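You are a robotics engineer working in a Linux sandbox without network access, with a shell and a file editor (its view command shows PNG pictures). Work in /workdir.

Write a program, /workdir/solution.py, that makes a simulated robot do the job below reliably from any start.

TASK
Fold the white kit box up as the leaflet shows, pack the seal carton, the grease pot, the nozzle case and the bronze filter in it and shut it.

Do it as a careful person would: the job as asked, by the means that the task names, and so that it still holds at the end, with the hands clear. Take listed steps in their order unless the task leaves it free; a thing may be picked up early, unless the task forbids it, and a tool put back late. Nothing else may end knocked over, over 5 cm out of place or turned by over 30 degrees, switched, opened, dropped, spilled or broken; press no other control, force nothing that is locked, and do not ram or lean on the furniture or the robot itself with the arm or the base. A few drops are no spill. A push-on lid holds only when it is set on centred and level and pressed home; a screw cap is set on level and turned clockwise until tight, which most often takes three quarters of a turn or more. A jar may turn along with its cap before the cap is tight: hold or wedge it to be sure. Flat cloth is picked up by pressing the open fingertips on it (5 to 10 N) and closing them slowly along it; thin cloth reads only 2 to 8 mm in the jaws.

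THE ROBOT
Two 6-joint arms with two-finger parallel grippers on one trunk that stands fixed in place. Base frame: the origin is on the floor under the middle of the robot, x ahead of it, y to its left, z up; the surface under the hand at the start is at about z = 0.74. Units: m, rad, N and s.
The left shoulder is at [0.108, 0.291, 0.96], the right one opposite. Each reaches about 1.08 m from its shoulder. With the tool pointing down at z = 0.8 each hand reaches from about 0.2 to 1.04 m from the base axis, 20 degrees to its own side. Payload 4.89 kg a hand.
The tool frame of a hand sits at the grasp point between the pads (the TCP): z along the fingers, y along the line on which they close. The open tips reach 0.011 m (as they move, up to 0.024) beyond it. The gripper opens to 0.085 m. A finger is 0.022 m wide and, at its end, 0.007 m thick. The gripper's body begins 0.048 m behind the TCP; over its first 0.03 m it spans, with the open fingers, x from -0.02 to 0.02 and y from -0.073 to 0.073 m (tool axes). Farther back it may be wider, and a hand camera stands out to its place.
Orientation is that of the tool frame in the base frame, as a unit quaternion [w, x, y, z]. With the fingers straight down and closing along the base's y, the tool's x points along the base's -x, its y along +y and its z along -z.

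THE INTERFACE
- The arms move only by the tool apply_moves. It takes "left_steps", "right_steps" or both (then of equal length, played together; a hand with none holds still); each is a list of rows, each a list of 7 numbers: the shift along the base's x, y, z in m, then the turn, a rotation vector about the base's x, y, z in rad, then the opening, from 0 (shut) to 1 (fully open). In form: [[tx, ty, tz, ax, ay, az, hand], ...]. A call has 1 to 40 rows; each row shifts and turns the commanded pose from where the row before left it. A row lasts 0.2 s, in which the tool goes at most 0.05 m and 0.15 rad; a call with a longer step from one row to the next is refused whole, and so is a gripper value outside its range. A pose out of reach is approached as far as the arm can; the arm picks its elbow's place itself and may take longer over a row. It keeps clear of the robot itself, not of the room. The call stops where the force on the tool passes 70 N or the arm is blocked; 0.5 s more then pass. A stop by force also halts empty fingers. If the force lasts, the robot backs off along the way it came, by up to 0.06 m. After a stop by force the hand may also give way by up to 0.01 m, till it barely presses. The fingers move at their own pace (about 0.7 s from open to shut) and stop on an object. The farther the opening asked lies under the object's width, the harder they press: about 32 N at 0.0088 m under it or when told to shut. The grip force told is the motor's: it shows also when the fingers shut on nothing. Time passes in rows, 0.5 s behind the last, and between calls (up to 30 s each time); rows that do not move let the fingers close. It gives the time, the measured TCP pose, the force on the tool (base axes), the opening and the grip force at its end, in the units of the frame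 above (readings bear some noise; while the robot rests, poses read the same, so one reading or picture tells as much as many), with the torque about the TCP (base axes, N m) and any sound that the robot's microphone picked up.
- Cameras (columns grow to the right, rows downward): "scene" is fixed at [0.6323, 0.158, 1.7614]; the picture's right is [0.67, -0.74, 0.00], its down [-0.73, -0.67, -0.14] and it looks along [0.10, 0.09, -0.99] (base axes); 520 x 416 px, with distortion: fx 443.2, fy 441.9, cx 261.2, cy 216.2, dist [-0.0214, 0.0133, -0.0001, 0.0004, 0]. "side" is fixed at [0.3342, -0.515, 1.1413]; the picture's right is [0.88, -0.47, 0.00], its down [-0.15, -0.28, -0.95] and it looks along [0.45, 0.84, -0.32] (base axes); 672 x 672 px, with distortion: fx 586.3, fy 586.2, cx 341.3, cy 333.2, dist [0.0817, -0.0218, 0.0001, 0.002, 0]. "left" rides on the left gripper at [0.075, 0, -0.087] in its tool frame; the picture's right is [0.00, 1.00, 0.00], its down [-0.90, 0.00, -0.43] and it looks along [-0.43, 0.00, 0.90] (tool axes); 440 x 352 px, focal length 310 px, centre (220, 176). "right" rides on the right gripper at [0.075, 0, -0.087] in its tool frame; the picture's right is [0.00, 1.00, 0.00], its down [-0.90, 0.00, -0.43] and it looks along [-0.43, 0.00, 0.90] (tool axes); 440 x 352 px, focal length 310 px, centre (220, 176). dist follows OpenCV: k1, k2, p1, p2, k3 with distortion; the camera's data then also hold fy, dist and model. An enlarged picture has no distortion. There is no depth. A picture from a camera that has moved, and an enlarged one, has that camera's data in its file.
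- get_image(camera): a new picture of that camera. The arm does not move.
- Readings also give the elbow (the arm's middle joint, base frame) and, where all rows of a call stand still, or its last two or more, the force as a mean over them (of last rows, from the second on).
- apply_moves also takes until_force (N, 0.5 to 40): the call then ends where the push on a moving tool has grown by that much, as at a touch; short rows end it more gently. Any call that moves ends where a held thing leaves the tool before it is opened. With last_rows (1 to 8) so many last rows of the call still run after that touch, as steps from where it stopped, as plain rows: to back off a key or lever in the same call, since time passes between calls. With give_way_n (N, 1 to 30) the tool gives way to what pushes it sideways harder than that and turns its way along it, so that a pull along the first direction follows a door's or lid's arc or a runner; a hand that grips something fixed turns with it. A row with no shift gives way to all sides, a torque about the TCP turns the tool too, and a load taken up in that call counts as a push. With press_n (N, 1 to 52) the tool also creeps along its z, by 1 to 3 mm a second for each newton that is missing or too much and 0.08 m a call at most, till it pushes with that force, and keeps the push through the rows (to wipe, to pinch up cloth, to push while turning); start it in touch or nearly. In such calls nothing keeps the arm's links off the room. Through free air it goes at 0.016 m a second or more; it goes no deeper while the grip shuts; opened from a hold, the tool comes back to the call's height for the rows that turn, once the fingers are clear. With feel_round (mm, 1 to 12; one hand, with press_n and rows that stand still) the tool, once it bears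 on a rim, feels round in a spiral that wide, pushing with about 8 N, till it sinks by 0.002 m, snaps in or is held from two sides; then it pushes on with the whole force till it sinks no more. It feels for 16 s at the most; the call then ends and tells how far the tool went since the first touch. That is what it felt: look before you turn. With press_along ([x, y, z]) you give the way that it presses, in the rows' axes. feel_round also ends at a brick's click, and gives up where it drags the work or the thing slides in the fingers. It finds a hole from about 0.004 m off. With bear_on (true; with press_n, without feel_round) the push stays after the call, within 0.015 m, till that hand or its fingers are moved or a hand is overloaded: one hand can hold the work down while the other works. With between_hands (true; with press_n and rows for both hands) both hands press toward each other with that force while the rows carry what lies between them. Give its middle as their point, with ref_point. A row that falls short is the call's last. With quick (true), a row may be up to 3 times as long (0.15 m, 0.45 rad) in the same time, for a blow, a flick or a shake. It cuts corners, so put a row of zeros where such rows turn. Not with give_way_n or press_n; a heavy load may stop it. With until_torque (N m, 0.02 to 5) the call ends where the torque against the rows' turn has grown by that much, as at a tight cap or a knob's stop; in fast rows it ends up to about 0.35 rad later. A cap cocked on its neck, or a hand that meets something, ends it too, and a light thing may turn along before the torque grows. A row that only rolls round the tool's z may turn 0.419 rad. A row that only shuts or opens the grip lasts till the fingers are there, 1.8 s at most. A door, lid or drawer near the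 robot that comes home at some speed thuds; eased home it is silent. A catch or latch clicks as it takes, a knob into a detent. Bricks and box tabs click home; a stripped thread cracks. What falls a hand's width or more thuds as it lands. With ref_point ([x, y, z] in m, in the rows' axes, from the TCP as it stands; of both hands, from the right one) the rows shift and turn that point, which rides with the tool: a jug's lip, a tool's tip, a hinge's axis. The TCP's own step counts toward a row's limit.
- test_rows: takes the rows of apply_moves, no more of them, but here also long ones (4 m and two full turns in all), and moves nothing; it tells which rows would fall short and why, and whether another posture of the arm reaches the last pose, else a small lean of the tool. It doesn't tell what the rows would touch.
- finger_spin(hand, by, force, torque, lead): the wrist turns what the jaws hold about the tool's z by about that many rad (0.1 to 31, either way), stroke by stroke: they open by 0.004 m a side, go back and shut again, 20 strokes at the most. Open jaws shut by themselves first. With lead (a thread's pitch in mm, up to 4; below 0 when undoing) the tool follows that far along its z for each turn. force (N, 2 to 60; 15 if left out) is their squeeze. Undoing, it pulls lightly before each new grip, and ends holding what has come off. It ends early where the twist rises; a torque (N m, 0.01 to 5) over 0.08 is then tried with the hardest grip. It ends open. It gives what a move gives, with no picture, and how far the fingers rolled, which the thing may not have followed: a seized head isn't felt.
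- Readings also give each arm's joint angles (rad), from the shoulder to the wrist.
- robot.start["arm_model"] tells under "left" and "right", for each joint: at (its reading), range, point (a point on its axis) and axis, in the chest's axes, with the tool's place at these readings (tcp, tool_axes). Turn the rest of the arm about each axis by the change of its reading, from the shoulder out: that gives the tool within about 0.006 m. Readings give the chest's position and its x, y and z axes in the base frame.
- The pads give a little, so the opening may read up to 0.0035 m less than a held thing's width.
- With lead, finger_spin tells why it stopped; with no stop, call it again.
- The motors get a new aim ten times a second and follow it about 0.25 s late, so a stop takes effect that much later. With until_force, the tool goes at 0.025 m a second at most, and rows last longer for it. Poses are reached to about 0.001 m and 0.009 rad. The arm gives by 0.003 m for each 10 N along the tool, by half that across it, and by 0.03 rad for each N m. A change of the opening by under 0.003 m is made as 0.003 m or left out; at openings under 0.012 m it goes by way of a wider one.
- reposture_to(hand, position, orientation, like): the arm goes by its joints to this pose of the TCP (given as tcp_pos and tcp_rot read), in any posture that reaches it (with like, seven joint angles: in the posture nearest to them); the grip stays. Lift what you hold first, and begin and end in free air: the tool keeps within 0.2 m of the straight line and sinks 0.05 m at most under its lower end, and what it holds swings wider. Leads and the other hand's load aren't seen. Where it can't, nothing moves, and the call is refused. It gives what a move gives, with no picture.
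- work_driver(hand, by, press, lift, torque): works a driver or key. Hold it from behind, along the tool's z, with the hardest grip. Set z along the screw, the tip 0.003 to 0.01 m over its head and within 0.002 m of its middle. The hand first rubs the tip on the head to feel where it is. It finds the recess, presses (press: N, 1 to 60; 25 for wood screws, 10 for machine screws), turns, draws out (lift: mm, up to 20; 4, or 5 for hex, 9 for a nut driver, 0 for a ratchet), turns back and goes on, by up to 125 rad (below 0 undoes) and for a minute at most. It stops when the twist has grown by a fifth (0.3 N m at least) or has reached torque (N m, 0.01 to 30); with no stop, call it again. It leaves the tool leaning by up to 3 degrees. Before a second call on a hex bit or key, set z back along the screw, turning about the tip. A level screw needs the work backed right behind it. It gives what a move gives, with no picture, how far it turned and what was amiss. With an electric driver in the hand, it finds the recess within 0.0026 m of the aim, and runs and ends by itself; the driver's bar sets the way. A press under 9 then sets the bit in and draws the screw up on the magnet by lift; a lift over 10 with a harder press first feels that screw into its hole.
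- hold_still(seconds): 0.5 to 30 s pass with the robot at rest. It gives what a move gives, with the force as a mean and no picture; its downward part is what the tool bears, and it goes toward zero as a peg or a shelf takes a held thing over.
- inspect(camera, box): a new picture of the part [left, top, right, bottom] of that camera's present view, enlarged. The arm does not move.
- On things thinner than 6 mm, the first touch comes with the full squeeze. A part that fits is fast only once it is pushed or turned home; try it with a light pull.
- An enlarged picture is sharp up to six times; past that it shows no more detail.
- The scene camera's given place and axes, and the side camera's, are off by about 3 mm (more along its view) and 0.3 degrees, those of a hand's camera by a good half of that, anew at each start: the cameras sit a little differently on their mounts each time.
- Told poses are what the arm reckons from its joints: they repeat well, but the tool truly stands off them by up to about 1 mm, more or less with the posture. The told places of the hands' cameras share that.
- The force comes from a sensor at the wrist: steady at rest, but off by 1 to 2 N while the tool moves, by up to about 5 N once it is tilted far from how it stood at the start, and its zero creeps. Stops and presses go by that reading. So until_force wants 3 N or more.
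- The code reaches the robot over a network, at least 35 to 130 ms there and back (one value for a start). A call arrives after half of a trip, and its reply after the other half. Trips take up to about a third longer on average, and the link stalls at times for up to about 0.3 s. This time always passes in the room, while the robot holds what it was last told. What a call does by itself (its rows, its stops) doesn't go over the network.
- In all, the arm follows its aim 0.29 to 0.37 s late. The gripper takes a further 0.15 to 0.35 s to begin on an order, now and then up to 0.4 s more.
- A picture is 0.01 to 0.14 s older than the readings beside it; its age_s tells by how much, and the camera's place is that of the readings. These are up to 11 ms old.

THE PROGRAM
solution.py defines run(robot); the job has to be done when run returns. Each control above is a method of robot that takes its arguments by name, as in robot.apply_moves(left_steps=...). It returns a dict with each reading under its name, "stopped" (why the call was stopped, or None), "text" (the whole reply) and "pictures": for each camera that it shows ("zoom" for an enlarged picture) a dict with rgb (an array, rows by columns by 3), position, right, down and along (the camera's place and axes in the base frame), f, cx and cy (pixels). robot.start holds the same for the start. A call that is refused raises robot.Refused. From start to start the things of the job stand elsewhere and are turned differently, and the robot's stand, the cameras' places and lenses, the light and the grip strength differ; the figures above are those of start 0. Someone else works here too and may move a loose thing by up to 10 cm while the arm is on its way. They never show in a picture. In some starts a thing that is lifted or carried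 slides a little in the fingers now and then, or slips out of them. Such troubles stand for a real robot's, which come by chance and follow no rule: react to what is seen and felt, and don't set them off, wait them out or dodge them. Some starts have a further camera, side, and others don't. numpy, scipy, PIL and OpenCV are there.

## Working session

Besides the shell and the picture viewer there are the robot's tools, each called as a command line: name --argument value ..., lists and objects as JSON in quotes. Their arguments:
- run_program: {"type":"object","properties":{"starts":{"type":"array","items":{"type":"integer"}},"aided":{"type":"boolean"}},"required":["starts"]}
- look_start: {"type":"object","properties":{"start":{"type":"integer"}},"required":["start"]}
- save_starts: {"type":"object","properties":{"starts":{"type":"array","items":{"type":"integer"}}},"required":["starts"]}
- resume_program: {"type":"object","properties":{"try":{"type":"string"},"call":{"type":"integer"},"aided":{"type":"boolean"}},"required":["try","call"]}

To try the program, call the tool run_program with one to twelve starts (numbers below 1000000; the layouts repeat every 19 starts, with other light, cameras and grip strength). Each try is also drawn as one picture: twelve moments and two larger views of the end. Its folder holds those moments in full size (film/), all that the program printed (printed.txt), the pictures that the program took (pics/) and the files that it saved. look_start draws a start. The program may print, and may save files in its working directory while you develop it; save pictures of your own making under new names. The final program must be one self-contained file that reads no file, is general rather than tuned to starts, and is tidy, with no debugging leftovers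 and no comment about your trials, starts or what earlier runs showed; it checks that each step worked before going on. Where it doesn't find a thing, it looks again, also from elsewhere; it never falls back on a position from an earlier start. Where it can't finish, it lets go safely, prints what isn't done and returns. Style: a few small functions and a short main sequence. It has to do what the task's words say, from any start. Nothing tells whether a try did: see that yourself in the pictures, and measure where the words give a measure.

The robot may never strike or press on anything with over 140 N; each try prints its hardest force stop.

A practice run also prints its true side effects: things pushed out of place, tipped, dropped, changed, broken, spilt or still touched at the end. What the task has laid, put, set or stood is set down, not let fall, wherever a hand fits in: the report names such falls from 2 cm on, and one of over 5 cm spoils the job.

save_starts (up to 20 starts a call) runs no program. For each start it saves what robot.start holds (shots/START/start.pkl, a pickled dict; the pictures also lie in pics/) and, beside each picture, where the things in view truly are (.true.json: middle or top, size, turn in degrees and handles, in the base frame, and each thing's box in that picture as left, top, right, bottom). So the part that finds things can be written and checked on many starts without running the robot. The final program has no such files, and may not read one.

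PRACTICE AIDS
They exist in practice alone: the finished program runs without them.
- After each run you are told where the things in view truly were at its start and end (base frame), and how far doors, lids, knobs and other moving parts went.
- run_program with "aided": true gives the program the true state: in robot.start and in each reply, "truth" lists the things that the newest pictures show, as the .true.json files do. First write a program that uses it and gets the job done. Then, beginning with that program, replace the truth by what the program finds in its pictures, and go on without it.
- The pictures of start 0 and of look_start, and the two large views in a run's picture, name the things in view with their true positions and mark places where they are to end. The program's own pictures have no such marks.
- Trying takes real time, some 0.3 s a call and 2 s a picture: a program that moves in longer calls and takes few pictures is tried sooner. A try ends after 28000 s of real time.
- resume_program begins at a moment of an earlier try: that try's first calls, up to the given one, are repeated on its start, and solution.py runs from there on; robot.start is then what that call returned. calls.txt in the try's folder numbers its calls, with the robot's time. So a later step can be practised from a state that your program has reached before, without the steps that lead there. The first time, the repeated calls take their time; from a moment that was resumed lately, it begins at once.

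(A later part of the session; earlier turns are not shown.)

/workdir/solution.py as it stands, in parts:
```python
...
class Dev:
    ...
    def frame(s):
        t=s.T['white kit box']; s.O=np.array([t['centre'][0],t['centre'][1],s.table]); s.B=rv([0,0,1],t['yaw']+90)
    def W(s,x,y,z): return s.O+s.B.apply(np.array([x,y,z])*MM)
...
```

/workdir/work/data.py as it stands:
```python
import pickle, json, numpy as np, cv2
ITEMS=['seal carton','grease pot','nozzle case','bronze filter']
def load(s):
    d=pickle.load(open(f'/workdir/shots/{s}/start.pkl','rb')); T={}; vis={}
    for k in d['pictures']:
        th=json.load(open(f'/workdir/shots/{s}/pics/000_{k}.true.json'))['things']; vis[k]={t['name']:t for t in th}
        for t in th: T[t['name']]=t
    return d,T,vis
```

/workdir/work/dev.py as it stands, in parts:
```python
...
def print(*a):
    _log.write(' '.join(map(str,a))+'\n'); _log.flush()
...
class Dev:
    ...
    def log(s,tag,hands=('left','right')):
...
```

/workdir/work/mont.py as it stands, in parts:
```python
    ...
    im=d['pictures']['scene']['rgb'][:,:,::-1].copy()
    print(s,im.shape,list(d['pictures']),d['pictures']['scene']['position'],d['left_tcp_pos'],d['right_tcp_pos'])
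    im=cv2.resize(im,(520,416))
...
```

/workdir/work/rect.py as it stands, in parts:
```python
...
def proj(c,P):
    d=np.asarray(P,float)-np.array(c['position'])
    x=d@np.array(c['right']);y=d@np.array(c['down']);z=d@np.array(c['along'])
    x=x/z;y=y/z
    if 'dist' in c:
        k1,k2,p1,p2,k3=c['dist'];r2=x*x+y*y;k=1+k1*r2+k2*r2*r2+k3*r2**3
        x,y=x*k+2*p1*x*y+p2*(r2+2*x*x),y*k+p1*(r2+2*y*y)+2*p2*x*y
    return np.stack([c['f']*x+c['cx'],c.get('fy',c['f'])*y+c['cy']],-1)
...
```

View /workdir/work/a.png

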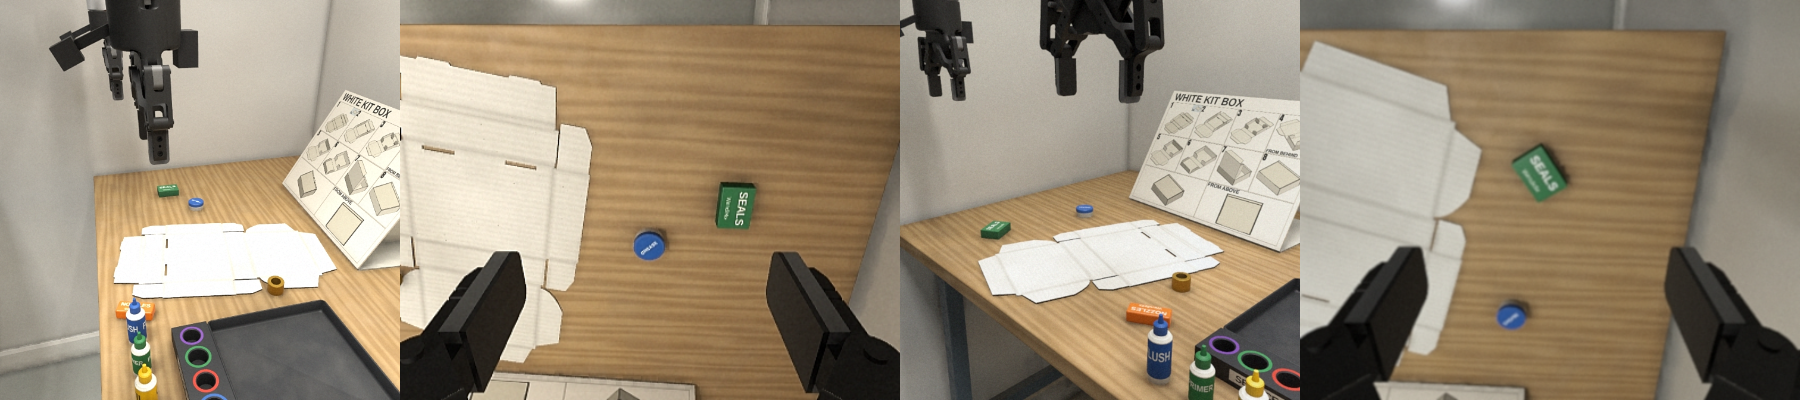

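```bash
cd /workdir; grep -l "forearm" runs/*/log.txt | head; grep -h -B2 "forearm" runs/*/log.txt | cut -c1-330; cd work; python3 - <<'E'
from data import *
from rect import proj
# left edge of wood, and rectified floor strip
ims=[]
for s in range(19):
    d,T,vis=load(s); c=d['pictures']['scene']; c={k:(np.array(v) if k!='rgb' else v) for k,v in c.items() if k!='model'}
    Y,X=np.meshgrid(np.arange(1.0,0.3,-.002),np.arange(0.95,0.55,-.002))
    q=proj(c,np.dstack([X,Y,X*0+0.74])).astype(np.float32)
    im=cv2.remap(c['rgb'],q[...,0]-.5,q[...,1]-.5,cv2.INTER_LINEAR).astype(float)+1
    wood=(np.log(im[...,2]/im[...,0])<-.35)
    col=wood.mean(0); j=np.argmax(col>.15)
    Y,X=np.meshgrid(np.arange(1.0,0.3,-.004),np.arange(0.8,-0.1,-.004))
    q=proj(c,np.dstack([X,Y,X*0])).astype(np.float32)
    im=cv2.remap(c['rgb'],q[...,0]-.5,q[...,1]-.5,cv2.INTER_LINEAR)
    for y in (.6,.7,.8,.9): cv2.line(im,(int((1-y)/.004),0),(int((1-y)/.004),12),(255,0,0)); cv2.putText(im,str(y)[1:],(int((1-y)/.004)-8,24),0,.35,(255,0,0))
    cv2.putText(im,'%d: %.2f'%(s,1-j*.002),(5,50),0,.5,(255,255,0)); ims.append(im)
    print(s,'left edge %.3f'%(1-j*.002),'tcp y',d['left_tcp_pos'][1],[np.round(T[n]['centre'][:2],2).tolist() for n in ITEMS[:2]])
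ims+=[ims[0]*0]*2
cv2.imwrite('a.png',np.vstack([np.hstack(ims[i:i+7]) for i in (0,7,14)])[...,::-1])
E
```

```text
runs/006_start0/log.txt
   1.3  | L (-309.0 253.7 327.2) e(0.0 0.0 0.0) F(-0.2 0.7 0.1) g85.1 | box(0 0 1 y-105 t0)  STOP:row 4 (left hand): the arm was blocked (forearm on somethin the left forearm leant on something, up to 39 N stops so far: 1
   2.9  | R (-120.4 -313.1 308.7) e(-0.4 0.4 0.3) F(-0.3 0.7 -0.7) g85.1 | box(0 0 1 y-105 t0)  the left forearm leant on something, up to 13 N stops so far: 1
   4.6  | R (-120.6 -313.2 308.8) e(-0.2 0.5 0.2) F(-0.3 0.7 -0.4) g85.1 | box(0 0 1 y-105 t0)  the left forearm leant on something, up to 13 N stops so far: 1
   6.8  | R (-120.1 -312.9 295.9) e(-0.7 0.2 0.1) F(-1.1 -0.2 -0.7) g0.0 | box(0 0 1 y-105 t0)  the left forearm leant on something, up to 13 N stops so far: 1
   8.6  | R (-120.1 -312.9 296.0) e(-0.7 0.2 0.0) F(-0.7 0.3 -0.7) g0.0 | box(0 0 1 y-105 t0)  the left forearm leant on something, up to 13 N stops so far: 1
  12.7  | R (-121.2 -313.2 309.1) e(0.4 0.5 -0.1) F(-0.1 0.3 -0.2) g85.1 | box(0 0 1 y-105 t0)  the left forearm leant on something, up to 13 N stops so far: 1
  14.5  | R (-121.2 -313.2 309.0) e(0.4 0.5 0.0) F(-0.1 0.2 -0.1) g85.1 | box(0 0 1 y-105 t0)  the left forearm leant on something, up to 13 N stops so far: 1
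  15.9  | R (-121.8 -313.1 302.9) e(1.0 0.4 0.2) F(-0.2 0.4 -0.1) g64.3 | box(0 0 1 y-105 t0)  the left forearm leant on something, up to 13 N stops so far: 1
  17.6  | R (-121.8 -313.1 302.9) e(1.0 0.4 0.2) F(0.5 0.1 -0.4) g64.3 | box(0 0 1 y-105 t0)  the left forearm leant on something, up to 13 N stops so far: 1
  19.1  | R (-121.3 -313.0 298.8) e(0.5 0.3 0.0) F(0.1 0.3 -0.8) g42.2 | box(0 0 1 y-105 t0)  the left forearm leant on something, up to 13 N stops so far: 1
  20.8  | R (-121.3 -313.0 298.8) e(0.5 0.3 0.0) F(-0.2 0.5 -0.5) g42.2 | box(0 0 1 y-105 t0)  the left forearm leant on something, up to 13 N stops so far: 1
  22.3  | R (-121.7 -312.9 296.3) e(0.9 0.3 0.2) F(0.0 1.1 -0.6) g21.1 | box(0 0 1 y-105 t0)  the left forearm leant on something, up to 13 N stops so far: 1
  24.0  | R (-121.7 -312.9 296.3) e(0.9 0.3 0.2) F(0.2 0.5 -0.8) g21.1 | box(0 0 1 y-105 t0)  the left forearm leant on something, up to 13 N stops so far: 1
  25.4  | R (-121.3 -313.3 296.6) e(0.5 0.7 -0.6) F(-0.4 1.0 -1.1) g0.0 | box(0 0 1 y-105 t0)  the left forearm leant on something, up to 13 N stops so far: 1
  27.1  | R (-121.3 -313.3 296.6) e(0.5 0.7 -0.6) F(-0.3 1.1 -0.8) g0.0 | box(0 0 1 y-105 t0)  the left forearm leant on something, up to 13 N stops so far: 1
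0 left edge 0.632 tcp y 0.4673 [[0.62, 0.36], [0.65, 0.44]]
1 left edge 0.574 tcp y 0.3952 [[0.89, 0.27], [0.63, 0.42]]
2 left edge 0.626 tcp y 0.4599 [[0.6, 0.35], [0.54, 0.42]]
3 left edge 0.582 tcp y 0.4296 [[0.51, 0.36], [0.41, 0.3]]
4 left edge 0.580 tcp y 0.334 [[0.58, 0.41], [0.53, 0.32]]
5 left edge 0.638 tcp y 0.4671 [[0.56, 0.42], [0.68, 0.42]]
6 left edge 0.642 tcp y 0.3794 [[0.56, 0.42], [0.46, 0.37]]
7 left edge 0.576 tcp y 0.2872 [[0.64, 0.39], [0.7, 0.29]]
8 left edge 0.582 tcp y 0.3768 [[0.65, 0.42], [0.75, 0.34]]
9 left edge 0.620 tcp y 0.4263 [[0.64, 0.41], [0.54, 0.41]]
10 left edge 0.632 tcp y 0.46 [[0.55, 0.47], [0.42, 0.3]]
11 left edge 0.574 tcp y 0.3366 [[0.73, 0.29], [0.54, 0.34]]
12 left edge 0.624 tcp y 0.4058 [[0.51, 0.32], [0.56, 0.43]]
13 left edge 0.578 tcp y 0.4045 [[0.69, 0.39], [0.9, 0.35]]
14 left edge 0.578 tcp y 0.3542 [[0.73, 0.4], [0.56, 0.45]]
15 left edge 0.624 tcp y 0.3331 [[0.62, 0.36], [0.75, 0.41]]
16 left edge 0.580 tcp y 0.3824 [[0.61, 0.36], [0.79, 0.35]]
17 left edge 0.576 tcp y 0.3727 [[0.77, 0.37], [0.55, 0.32]]
18 left edge 0.624 tcp y 0.4247 [[0.79, 0.4], [0.8, 0.3]]
```

View /workdir/work/a.png

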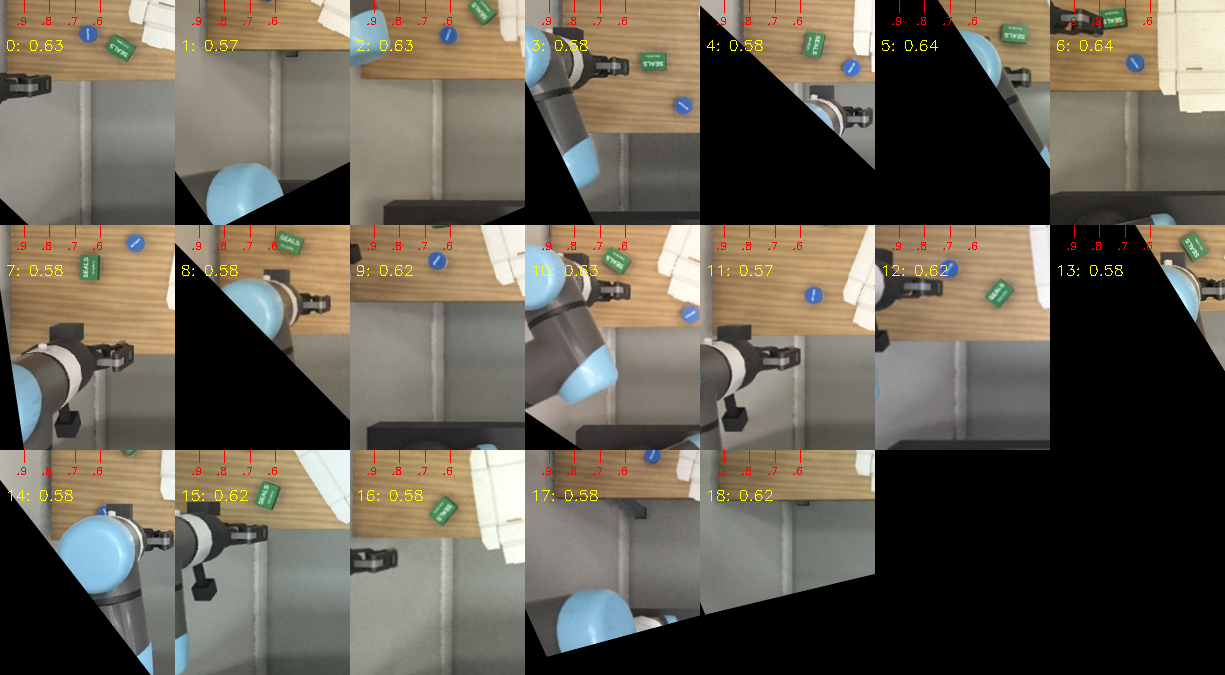

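```bash
cd /workdir; for r in 031 032 034 035; do echo "== $r"; sed -n '/^def main/,$p' runs/${r}_start6/solution.py | cut -c1-250; done; echo; sed -E 's/ (RFE|LFE|LS|RS|LBE|RBE)=[0-9]+//g; s/ stops so far.*//' runs/035_start6/log.txt | cut -c1-200; sed -E 's/ (RFE|LFE|LS|RS|LBE|RBE)=[0-9]+//g; s/ stops so far.*//' runs/036_start6/log.txt | cut -c1-200
```

```text
== 031
def main(robot):
    d=Dev(robot); d.snap('side',(-40,0,30),0.12)
    d.O=np.array([0.511,0.198,0.74]); d.B=rv([0,0,1],0.7)
    for x,z,ln in ((-80,72,3),(-66,71,6),(-54,66,10),(-43,59,10),(-32,56,10),(-23,55,10),(-25,54,10),(-27,53,10),(-29,52,10),(-29,47,10),(-29,42,10),(-30,36,10),(-32,31,10),(-35,26,10)):
        d.go(right=fI(d,x,z,ln,t=0),step=.008,tag='roll')
        assert d.r['right_ft_force'][2]<25
    d.snap('side',(-40,0,30),0.12)
    wait(d,8)
    d.go(right=[fI(d,x,z,10,t=0) for x,z in ((-29,42),(-33,56),(-50,75),(-80,95),(-100,110))],step=.01,tag='rest')
    d.snap('side',(-40,0,30),0.12)
== 032
def main(robot):
    d=Dev(robot); d.snap('side',(-40,0,30),0.12)
    d.O=np.array([0.511,0.198,0.74]); d.B=rv([0,0,1],0.7)
    for x,z,ln in ((-35,26,10),(-37,20,5),(-40,15,0),(-43,11,0),(-46,8,0),(-49,6,0),(-52,5,0),(-55,5,0),(-58,5,0)):
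        d.go(right=fI(d,x,z,ln,t=0),step=.008,tag='roll')
        assert np.linalg.norm(d.r['right_ft_force'])<35
    d.snap('side',(-40,0,30),0.12)
    d.go(right=[fI(d,x,z,0,t=0) for x,z in ((-40,8),(-35,20))],step=.01,tag='rest')
    d.snap('side',(-40,0,30),0.12)
== 034
def main(robot):
    d=Dev(robot); d.snap('side',(-40,0,30),0.12); d.frame()
    d.go(right=[fI(d,x,z,0,t=0) for x,z in ((-20,20),(-20,70))],step=.01,tag='rest')
    up(d,'left',80); d.sync('left'); d.go(left=d.tip(30,60,90,d.ori(30,30),0),tag='look'); d.frame()
    d.go(right=[fO(d,-74,75,.65,y=0)]*4,tag='open')
    d.go(right=[fO(d,-74,7,.65,y=0)],step=.01,tag='down')
    robot.get_image(camera='left')
    for o in (.5,.4,.33,.27,.2,.13,0,0):
        d.go(right=[fO(d,-71,7,max(o,.13),y=0)[:2]+(o,)]*4,tag='pinch %.2f grip %.0f'%(o,d.r['right_grip_force']))
    robot.get_image(camera='left')
    wait(d,5)
    d.snap('side',(-40,0,30),0.12)
== 035
def main(robot):
    d=Dev(robot); d.snap('side',(-40,0,30),0.12); d.frame()
    d.go(right=[fI(d,x,z,10,t=0) for x,z in ((-25,25),(-25,60),(-50,100))],step=.01,tag='rest')
    P=lambda x,z,t,g: fO(d,x,z,g/85,y=-10,lean=t)
    d.go(right=[P(-106,90,25,68)],tag='open')
    d.go(right=[P(-106,30,25,68)],step=.02,tag='down')
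    for a in ((-88,34,25,68),(-72,38,25,55),(-71,38,25,40),(-71,36,15,40),(-71,30,10,39),(-71,22,6,37),(-71,14,3,34),(-71,7,0,33)):
        d.go(right=[P(*a)]*3,step=.008,tag=str(a))
    up(d,'left',80); d.sync('left'); d.go(left=d.tip(30,60,90,d.ori(30,30),0),tag='look')
    robot.get_image(camera='left')
    for g in (27,22,17,11,0):
        d.go(right=[P(-71,7,0,max(g,22))[:2]+(g/85,)]*4,tag='pinch %.0f grip %.0f'%(g,d.r['right_grip_force']))
    robot.get_image(camera='left')
    wait(d,5)
    d.snap('side',(-40,0,30),0.12)

       snap 1 side IW=49 WT=89 FW=87
 186.5 rest | R (-49.6 -10.1 99.3) e(-0.4 0.2 0.7) F(0.2 -0.3 -0.8) g0.0 | box(1 -1 1 y-90 t0) IW=34 WT=56 FW=51
 187.8 open | R (-74.3 -10.1 103.7) e(-1.0 0.2 0.9) F(0.7 -0.9 -1.9) g68.8 | box(1 -1 1 y-90 t0) IW=34 WT=56 FW=51
 189.1 down | R (-74.5 -10.2 43.8) e(-0.8 0.2 0.9) F(0.8 -0.6 -1.4) g68.8 | box(1 -1 1 y-90 t0) IW=34 WT=56 FW=51
 190.8 (-88, 34, 25, 68) | R (-57.2 -9.9 47.8) e(-0.1 -0.1 0.8) F(-0.8 -0.7 -1.8) g68.8 | box(1 -1 1 y-90 t0) IW=34 WT=56 FW=60
 192.4 (-72, 38, 25, 55) | R (-47.1 -10.2 48.0) e(-0.0 0.2 1.6) F(-1.6 0.1 -3.6) g55.2 | box(1 -1 1 y-90 t0) IW=34 WT=56 FW=84
 193.7 (-71, 38, 25, 40) | R (-52.8 -9.8 45.9) e(-0.1 -0.2 0.6) F(-1.7 0.0 -3.0) g40.4 | box(1 -1 1 y-90 t0) WT=56 IW=34 FW=86
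 195.3 (-71, 36, 15, 40) | R (-51.6 -10.0 41.2) e(0.0 0.1 0.0) F(-2.1 0.0 0.7) g40.4 | box(2 -1 1 y-90 t0) WT=62 IW=35 FW=86
 197.3 (-71, 30, 10, 39) | R (-52.0 -10.1 33.2) e(0.1 0.1 0.3) F(-1.7 -1.4 0.8) g39.6 | box(2 -1 1 y-90 t0) WT=73 IW=40 FW=85
 198.8 (-71, 22, 6, 37) | R (-52.1 -10.4 23.7) e(-0.4 0.3 0.2) F(0.1 0.6 1.1) g36.9 | box(2 -1 1 y-90 t0) WT=84 IW=45 FW=86
 200.3 (-71, 14, 3, 34) | R (-53.0 -9.9 14.6) e(-0.9 -0.1 0.3) F(1.9 0.8 1.1) g34.0 | box(2 -1 1 y-90 t0) IW=52 WT=89 FW=87
 201.7 (-71, 7, 0, 33) | R (-53.5 -10.1 6.7) e(-0.8 0.2 0.3) F(1.5 0.7 0.4) g34.0 | box(2 -1 1 y-90 t0) IW=52 FW=88 WT=94
 205.2 look | L (29.8 60.0 90.4) e(0.2 -0.1 -0.3) F(0.7 -0.6 1.5) g0.0 | box(1 -1 2 y-90 t0) IW=53 FW=88 WT=91
 207.7 pinch 27 grip 2 | R (-57.5 -10.2 6.5) e(0.0 0.2 0.5) F(0.0 -0.1 -0.2) g26.8 | box(0 -1 4 y-90 t1) IW=64 FW=88 WT=91
 209.2 pinch 22 grip 4 | R (-59.6 -9.7 6.6) e(-0.4 -0.3 0.5) F(0.1 0.0 -0.1) g23.2 | box(-1 0 5 y-90 t1) IW=70 FW=88 WT=91
 211.2 pinch 17 grip 4 | R (-59.6 -9.7 6.2) e(-0.4 -0.3 0.7) F(0.2 -0.1 -0.4) g20.0 | box(1 0 4 y-90 t1) IW=82 FW=88 WT=83 BW=1
 213.1 pinch 11 grip 10 | R (-60.1 -10.2 6.8) e(0.2 0.3 0.2) F(0.4 0.2 -0.2) g10.8 | box(5 -1 4 y-90 t1) IW=108 FW=90 WT=70
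 215.2 pinch 0 grip 2 | R (-60.1 -10.3 6.6) e(0.2 0.3 0.4) F(0.4 0.2 -0.6) g9.2 | box(6 -1 5 y-90 t0) IW=108 FW=90 WT=72
 220.8 wait | box(6 -1 5 y-90 t0) IW=108 FW=90 WT=72
       snap 20 side IW=108 FW=90 WT=72
       snap 1 side IW=108 FW=90 WT=72
 216.5 lower | R (-65.7 -8.8 3.1) e(-0.3 -0.3 -0.6) F(0.4 -0.1 1.7) g9.2 | box(0 1 2 y-90 t0) IW=108 FW=90 WT=72
 218.0 open 12 | R (-65.8 -8.8 3.1) e(-0.2 -0.3 -0.6) F(0.0 -0.4 0.2) g12.0 | box(-1 0 2 y-90 t0) IW=103 FW=90 WT=76
 219.6 open 16 | R (-65.8 -8.8 3.1) e(-0.2 -0.3 -0.6) F(-0.1 -0.1 0.3) g15.9 | box(-1 0 2 y-90 t0) IW=102 FW=90 WT=76
 221.5 open 22 | R (-65.8 -8.8 3.1) e(-0.2 -0.3 -0.6) F(-0.1 -0.2 0.1) g22.0 | box(-1 0 2 y-90 t0) IW=102 FW=90 WT=76
 223.4 open 35 | R (-65.8 -8.8 4.2) e(-0.2 -0.3 -0.6) F(0.1 -0.4 0.2) g35.2 | box(-1 0 2 y-90 t0) IW=102 FW=90 WT=76
 226.2 above | R (-61.5 -0.0 60.2) e(-0.5 -0.1 -0.2) F(0.2 -0.3 -0.7) g0.0 | box(0 0 2 y-90 t0) WT=76 IW=102 FW=90
 227.1 press | R (-61.4 -0.0 48.5) e(-0.6 -0.1 -0.5) F(0.0 0.3 -0.1) g0.0 | box(0 0 2 y-90 t0) WT=76 IW=102 FW=90
 228.1 press | R (-61.4 0.2 46.9) e(-0.6 -0.3 -0.9) F(0.2 0.0 1.2) g0.0 | box(0 0 2 y-90 t0) WT=78 IW=101 FW=90
 229.0 press | R (-61.3 0.3 46.4) e(-0.7 -0.3 -2.4) F(-0.2 -1.0 4.6) g0.0 | box(0 0 2 y-90 t0) WT=81 IW=98 FW=89 heard: click, click
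 229.9 press | R (-61.0 -0.0 46.2) e(-1.0 0.0 -4.2) F(-0.9 -2.1 8.7) g0.0 | box(0 0 2 y-90 t0) WT=81 IW=98 FW=90
 230.9 press | R (-60.5 -0.1 46.0) e(-1.5 0.0 -6.0) F(-0.7 -2.7 12.6) g0.0 | box(0 1 2 y-90 t0) WT=81 IW=98 FW=90
 231.8 press | R (-60.8 0.3 45.4) e(-1.1 -0.3 -7.4) F(0.4 -3.8 16.0) g0.0 | box(0 1 2 y-90 t0) WT=87 IW=92 FW=90
 232.8 press | R (-60.0 0.3 44.7) e(-1.9 -0.3 -8.7) F(0.8 -4.4 18.5) g0.0 | box(0 1 2 y-90 t0) WT=91 IW=88 FW=90
 233.7 press | R (-60.0 0.3 44.4) e(-1.9 -0.3 -10.4) F(0.3 -4.8 20.7) g0.0 | box(0 1 2 y-90 t0) WT=93 IW=86 FW=91
       snap 18 side WT=93 IW=86 FW=89
```

```bash
mkdir -p /workdir/work/src && cd /workdir/work/src && cat > p1.py <<'E'
"""Fold the kit box up, pack the four parts in it and shut it.

Lengths are in mm, angles in degrees and forces in N. The box's frame lies on the table under the
middle of its base, with x toward the lid and y to the left.
"""
import cv2
import numpy as np
from scipy.optimize import least_squares
from scipy.spatial.transform import Rotation

HANDS = ("left", "right")
HIGH = 130  # fingertips at this height clear all that stands on the table


class Setback(Exception):
    """A step did not go as it should."""


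def require(condition, complaint):
    if not condition:
        raise Setback(complaint)


# ---------------------------------------------------------------- poses and motion

def unit(angle):
    return np.array([np.cos(np.radians(angle)), np.sin(np.radians(angle))])


def wrap(angle, period=360):
    return (angle + period / 2) % period - period / 2


def leaning(lean):
    return Rotation.from_rotvec([-lean[1], lean[0], 0], degrees=True)


def attitude(pose):
    """The tool's rotation in a pose [x, y, z, camera heading, lean in x, lean in y, gap]."""
    return leaning(pose[4:6]) * Rotation.from_euler("xz", [180, pose[3]], degrees=True)


def finger_length(gap):
    """How far the fingertips stand beyond the TCP."""
    return np.interp(gap, [0, 21, 42.5, 64, 85], [24.2, 24.4, 22.5, 18.2, 11.1])


class Frame:
    """An upright frame, placed and turned in the base frame."""

    def __init__(self, x, y, z, heading=0):
        self.origin, self.heading = np.array([x, y, z], float), heading
        self.turn = Rotation.from_euler("z", heading, degrees=True)

    def world(self, points):
        return self.origin + self.turn.apply(points)

    def local(self, points):
        return self.turn.inv().apply(points - self.origin)

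    def sub(self, x, y, heading=0):
        return Frame(*self.world([x, y, 0]), self.heading + heading)

    def tip(self, x, y, z, cam, lean=0, toward=None, gap=0, beside=(0, 0)):
        """The pose that puts the fingertips, or a point beside them (tool x, y), at x, y, z.

        The hand's camera stands out toward the heading cam; the hand leans that way too, or toward.
        """
        tilt = lean * unit(self.heading + (cam if toward is None else toward))
        pose = np.array([*self.world([x, y, z]), (self.heading + cam) % 360, *tilt, gap])
        pose[:3] -= attitude(pose).apply([*beside, finger_length(gap)])
        return pose


def rows_along(start, path, counts):
    """The rows of apply_moves that lead through the poses of a path."""
    rows = []
    for goal, count in zip(path, counts):
        poses = np.linspace(start, goal, count + 1)
        for a, b in zip(poses, poses[1:]):
            turn = (attitude(b) * attitude(a).inv()).as_rotvec()
            rows.append([float(v) for v in (*(b - a)[:3] / 1000, *turn, min(goal[6] / 85, 1))])
        start = goal
    return rows


class Arms:
    """The two arms, moved through absolute poses."""

    def __init__(self, robot):
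        self.robot, self.reading = robot, robot.start
        self.aim = {hand: self.measured(hand) for hand in HANDS}

    def gap(self, hand):
        return self.reading[hand + "_finger_gap"] * 1000

    def force(self, hand):
        return np.array(self.reading[hand + "_ft_force"])

    def measured(self, hand):
        rotation = Rotation.from_quat(np.roll(self.reading[hand + "_tcp_rot"], -1))
        up = rotation.apply([0, 0, -1])
        lean = np.degrees(up[:2] / np.sinc(np.arccos(min(up[2], 1)) / np.pi))
        side = (leaning(lean).inv() * rotation).apply([1, 0, 0])
        cam = np.degrees(np.arctan2(side[1], side[0])) % 360
        return np.array([*np.array(self.reading[hand + "_tcp_pos"]) * 1000, cam, *lean, self.gap(hand)])

    def tips(self, hand):
        pose = self.measured(hand)
        return pose[:3] + attitude(pose).apply([0, 0, finger_length(pose[6])])

    def settle(self, *hands):
        """Take the measured poses as the commanded ones, which holds for unloaded hands."""
        for hand in hands:
            self.aim[hand] = np.append(self.measured(hand)[:6], self.aim[hand][6])

    def raised(self, hand, by):
        return self.aim[hand] + [0, 0, by, 0, 0, 0, 0]

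    def move(self, paths, step=40, turn=8, **options):
        """Play {hand: pose or poses} together; tell whether an until_force ended the move."""
        paths = {hand: np.atleast_2d(path) for hand, path in paths.items()}
        legs = [np.diff([self.aim[hand], *path], axis=0) for hand, path in paths.items()]
        sizes = [np.maximum(np.linalg.norm(leg[:, :3], axis=1) / step,
                            np.linalg.norm(leg[:, 3:6], axis=1) / turn) for leg in legs]
        counts = np.maximum(1, np.ceil(np.max(sizes, axis=0) - 1e-6)).astype(int)
        rows = {hand: rows_along(self.aim[hand], path, counts) for hand, path in paths.items()}
        for first in range(0, counts.sum(), 40):
            steps = {hand + "_steps": rows[hand][first:first + 40] for hand in paths}
            self.reading = self.robot.apply_moves(**steps, **options)
            stopped, short = self.reading["stopped"], "out of reach" in self.reading["text"]
            if stopped or short:
                break
        self.aim.update({hand: path[-1].copy() for hand, path in paths.items()})
        if stopped or short or "press_n" in options:
            self.settle(*paths)
        require(not short, "a pose is out of reach")
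        require(not stopped or ("until_force" in options and "changed by" in stopped), stopped)
        return bool(stopped)

    def grip(self, hand, gap):
        self.move({hand: [np.append(self.aim[hand][:6], gap)] * 2})
        return self.gap(hand)

    def wait(self, seconds):
        self.reading = self.robot.hold_still(seconds=seconds)

    def picture(self, camera):
        return self.robot.get_image(camera=camera)["pictures"][camera]


E
cat > wrap.py <<'E'


# ======== development wrapper (not part of the final program) ========
import pickle as _pickle, inspect as _inspect, builtins as _b, traceback as _tb
_log = open('log.txt', 'w')
def log(*a): _log.write(' '.join(map(str, a)) + '\n'); _log.flush()
def print(*a): log('PRINT', *a); _b.print(*a)
_SH = {'left front ear':'LFE','right front ear':'RFE','left back ear':'LBE','right back ear':'RBE','left side':'LS','right side':'RS','front wall':'FW','wall top':'WT','inner wall':'IW','back wall':'BW','right lid wing':'RW','left lid wing':'LW','lid flap':'TK','lid':'LID'}
class Spy:
    def __init__(s, robot):
        s.robot, s.start, s.Refused, s.T, s.n, s.pics, s.last = robot, robot.start, robot.Refused, {}, 0, [], {}
        s.note(robot.start)
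    def note(s, r):
        for t in r.get('truth', []) or []: s.T[t['name']] = t
    def __getattr__(s, name):
        def call(**kw):
            r = getattr(s.robot, name)(**kw); s.n += 1; s.note(r)
            who = '<'.join([f.function for f in _inspect.stack()[1:8] if f.function not in ('move','picture','run','<module>','_run_code','_run_module_code','run_path','call','<lambda>')][:3])
            out = '%d %.0fs %s' % (s.n, r.get('time_s', 0), who)
            if name in ('get_image', 'inspect'):
                for k, p in r['pictures'].items(): s.pics.append((s.n, who, k, p, {t['name']: t for t in r.get('truth', []) or []}))
                out += ' PIC%d %s' % (len(s.pics) - 1, kw['camera'])
            t = s.T.get('white kit box')
            F = Frame(t['centre'][0] * 1000, t['centre'][1] * 1000, 740, t['yaw'] + 90) if t else Frame(0, 0, 740)
            for h in HANDS:
                if h + '_steps' in kw:
                    R = Rotation.from_quat(np.roll(r[h + '_tcp_rot'], -1)); g = r[h + '_finger_gap'] * 1000
                    out += ' %s(%.0f %.0f %.1f)F(%.0f %.0f %.0f)g%.0f' % (h[0].upper(), *F.local(np.array(r[h + '_tcp_pos']) * 1000 + R.apply([0, 0, finger_length(g)])), *F.turn.inv().apply(r[h + '_ft_force']), g)
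            now = {_SH.get(n[14:], n): '%.0f' % x['now'] for n, x in s.T.items() if 'now' in x}
            if t: now['box'] = '(%.0f,%.0f,%.0f,t%.0f)' % (t['centre'][0] * 1000, t['centre'][1] * 1000, wrap(t['yaw'] + 90), t['tilt'])
            for n in ('seal carton', 'grease pot', 'nozzle case', 'bronze filter'):
                if n in s.T: x = s.T[n]; now[n.split()[1]] = '(%.0f,%.0f,%.0f,y%.0f,t%.0f)' % (*(np.array(x['centre']) * 1000 - [0, 0, 740]), x['yaw'], x['tilt'])
            out += ' | ' + ' '.join('%s=%s' % (k, v) for k, v in now.items() if s.last.get(k, '0').replace('-0', '0') != v.replace('-0', '0')); s.last = now
            if r.get('stopped'): out += ' STOP:' + ('touch' if 'changed by' in r['stopped'] else r['stopped'][:110])
            ex = [l[:110] for l in r.get('text', '').split('\n') if l and not l.startswith(('left_', 'right_', 'time_s', 'chest', 'left joints', 'right joints', 'stop', 'the call', 'picture'))]
            log(out, *(ex if name == 'apply_moves' else []))
            return r
        return call
_run = run
def run(robot):
    spy = Spy(robot)
    try: (dev if 'dev' in globals() else _run)(spy)
    except Exception: print(_tb.format_exc()[-900:])
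    _pickle.dump(spy.pics, open('pics.pkl', 'wb'))
E
cat > d1.py <<'E'
def run(robot): pass
def dev(robot):
    A = Arms(robot); W = Frame(0, 0, 740)
    REST = {'left': W.tip(450, 380, 220, 180), 'right': W.tip(450, -200, 220, 180)}
    def view(hand, x, y, h, cam):
        A.move({**REST, hand: W.tip(x, y, h, cam, -25, beside=(75, 0)) - [0, 0, 0, 0, 0, 0, 0]} if 0 else {**REST, hand: W.tip(*(np.array([x, y]) - 21 * unit(cam)), h - 132, cam, -25)})
        return A.picture(hand)
    A.move(REST); A.picture('scene')
    view('right', 650, 0, 450, 270); view('left', 650, 150, 450, 90); view('left', 650, 390, 450, 90)
    c = np.array(robot.T['white kit box']['centre']) * 1000; B = Frame(c[0], c[1], 740, robot.T['white kit box']['yaw'] + 90)
    m = B.world([50, 0, 0])
    view('left', min(m[0], 700), m[1] - 40, 360, 90); view('left', min(m[0], 700), m[1] + 40, 360, 270)
    for n in ('seal carton', 'grease pot', 'nozzle case', 'bronze filter'):
        c = np.array(robot.T[n]['centre']) * 1000
        view(*(('left', c[0], c[1], 250, 90) if c[1] > 150 else ('right', c[0], c[1], 250, 270)))
E
cat p1.py d1.py wrap.py > ../../solution.py; cd /workdir; python3 -c "
import solution as s, numpy as np
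p=s.Frame(0,0,740).tip(0,0,0,180); print(s.attitude(p).as_matrix().round(2)); p=s.Frame(0,0,740).tip(0,0,0,90,-25); print(s.attitude(p).as_matrix().round(2),p)"; rm -f log.txt
```

```text
[[-1.  0.  0.]
 [ 0.  1.  0.]
 [ 0.  0. -1.]]
[[ 0.    1.    0.  ]
 [ 0.91 -0.    0.42]
 [ 0.42  0.   -0.91]] [-4.03010958e-15 -1.02273619e+01  7.61932648e+02  9.00000000e+01
 -1.53080850e-15 -2.50000000e+01  0.00000000e+00]
```

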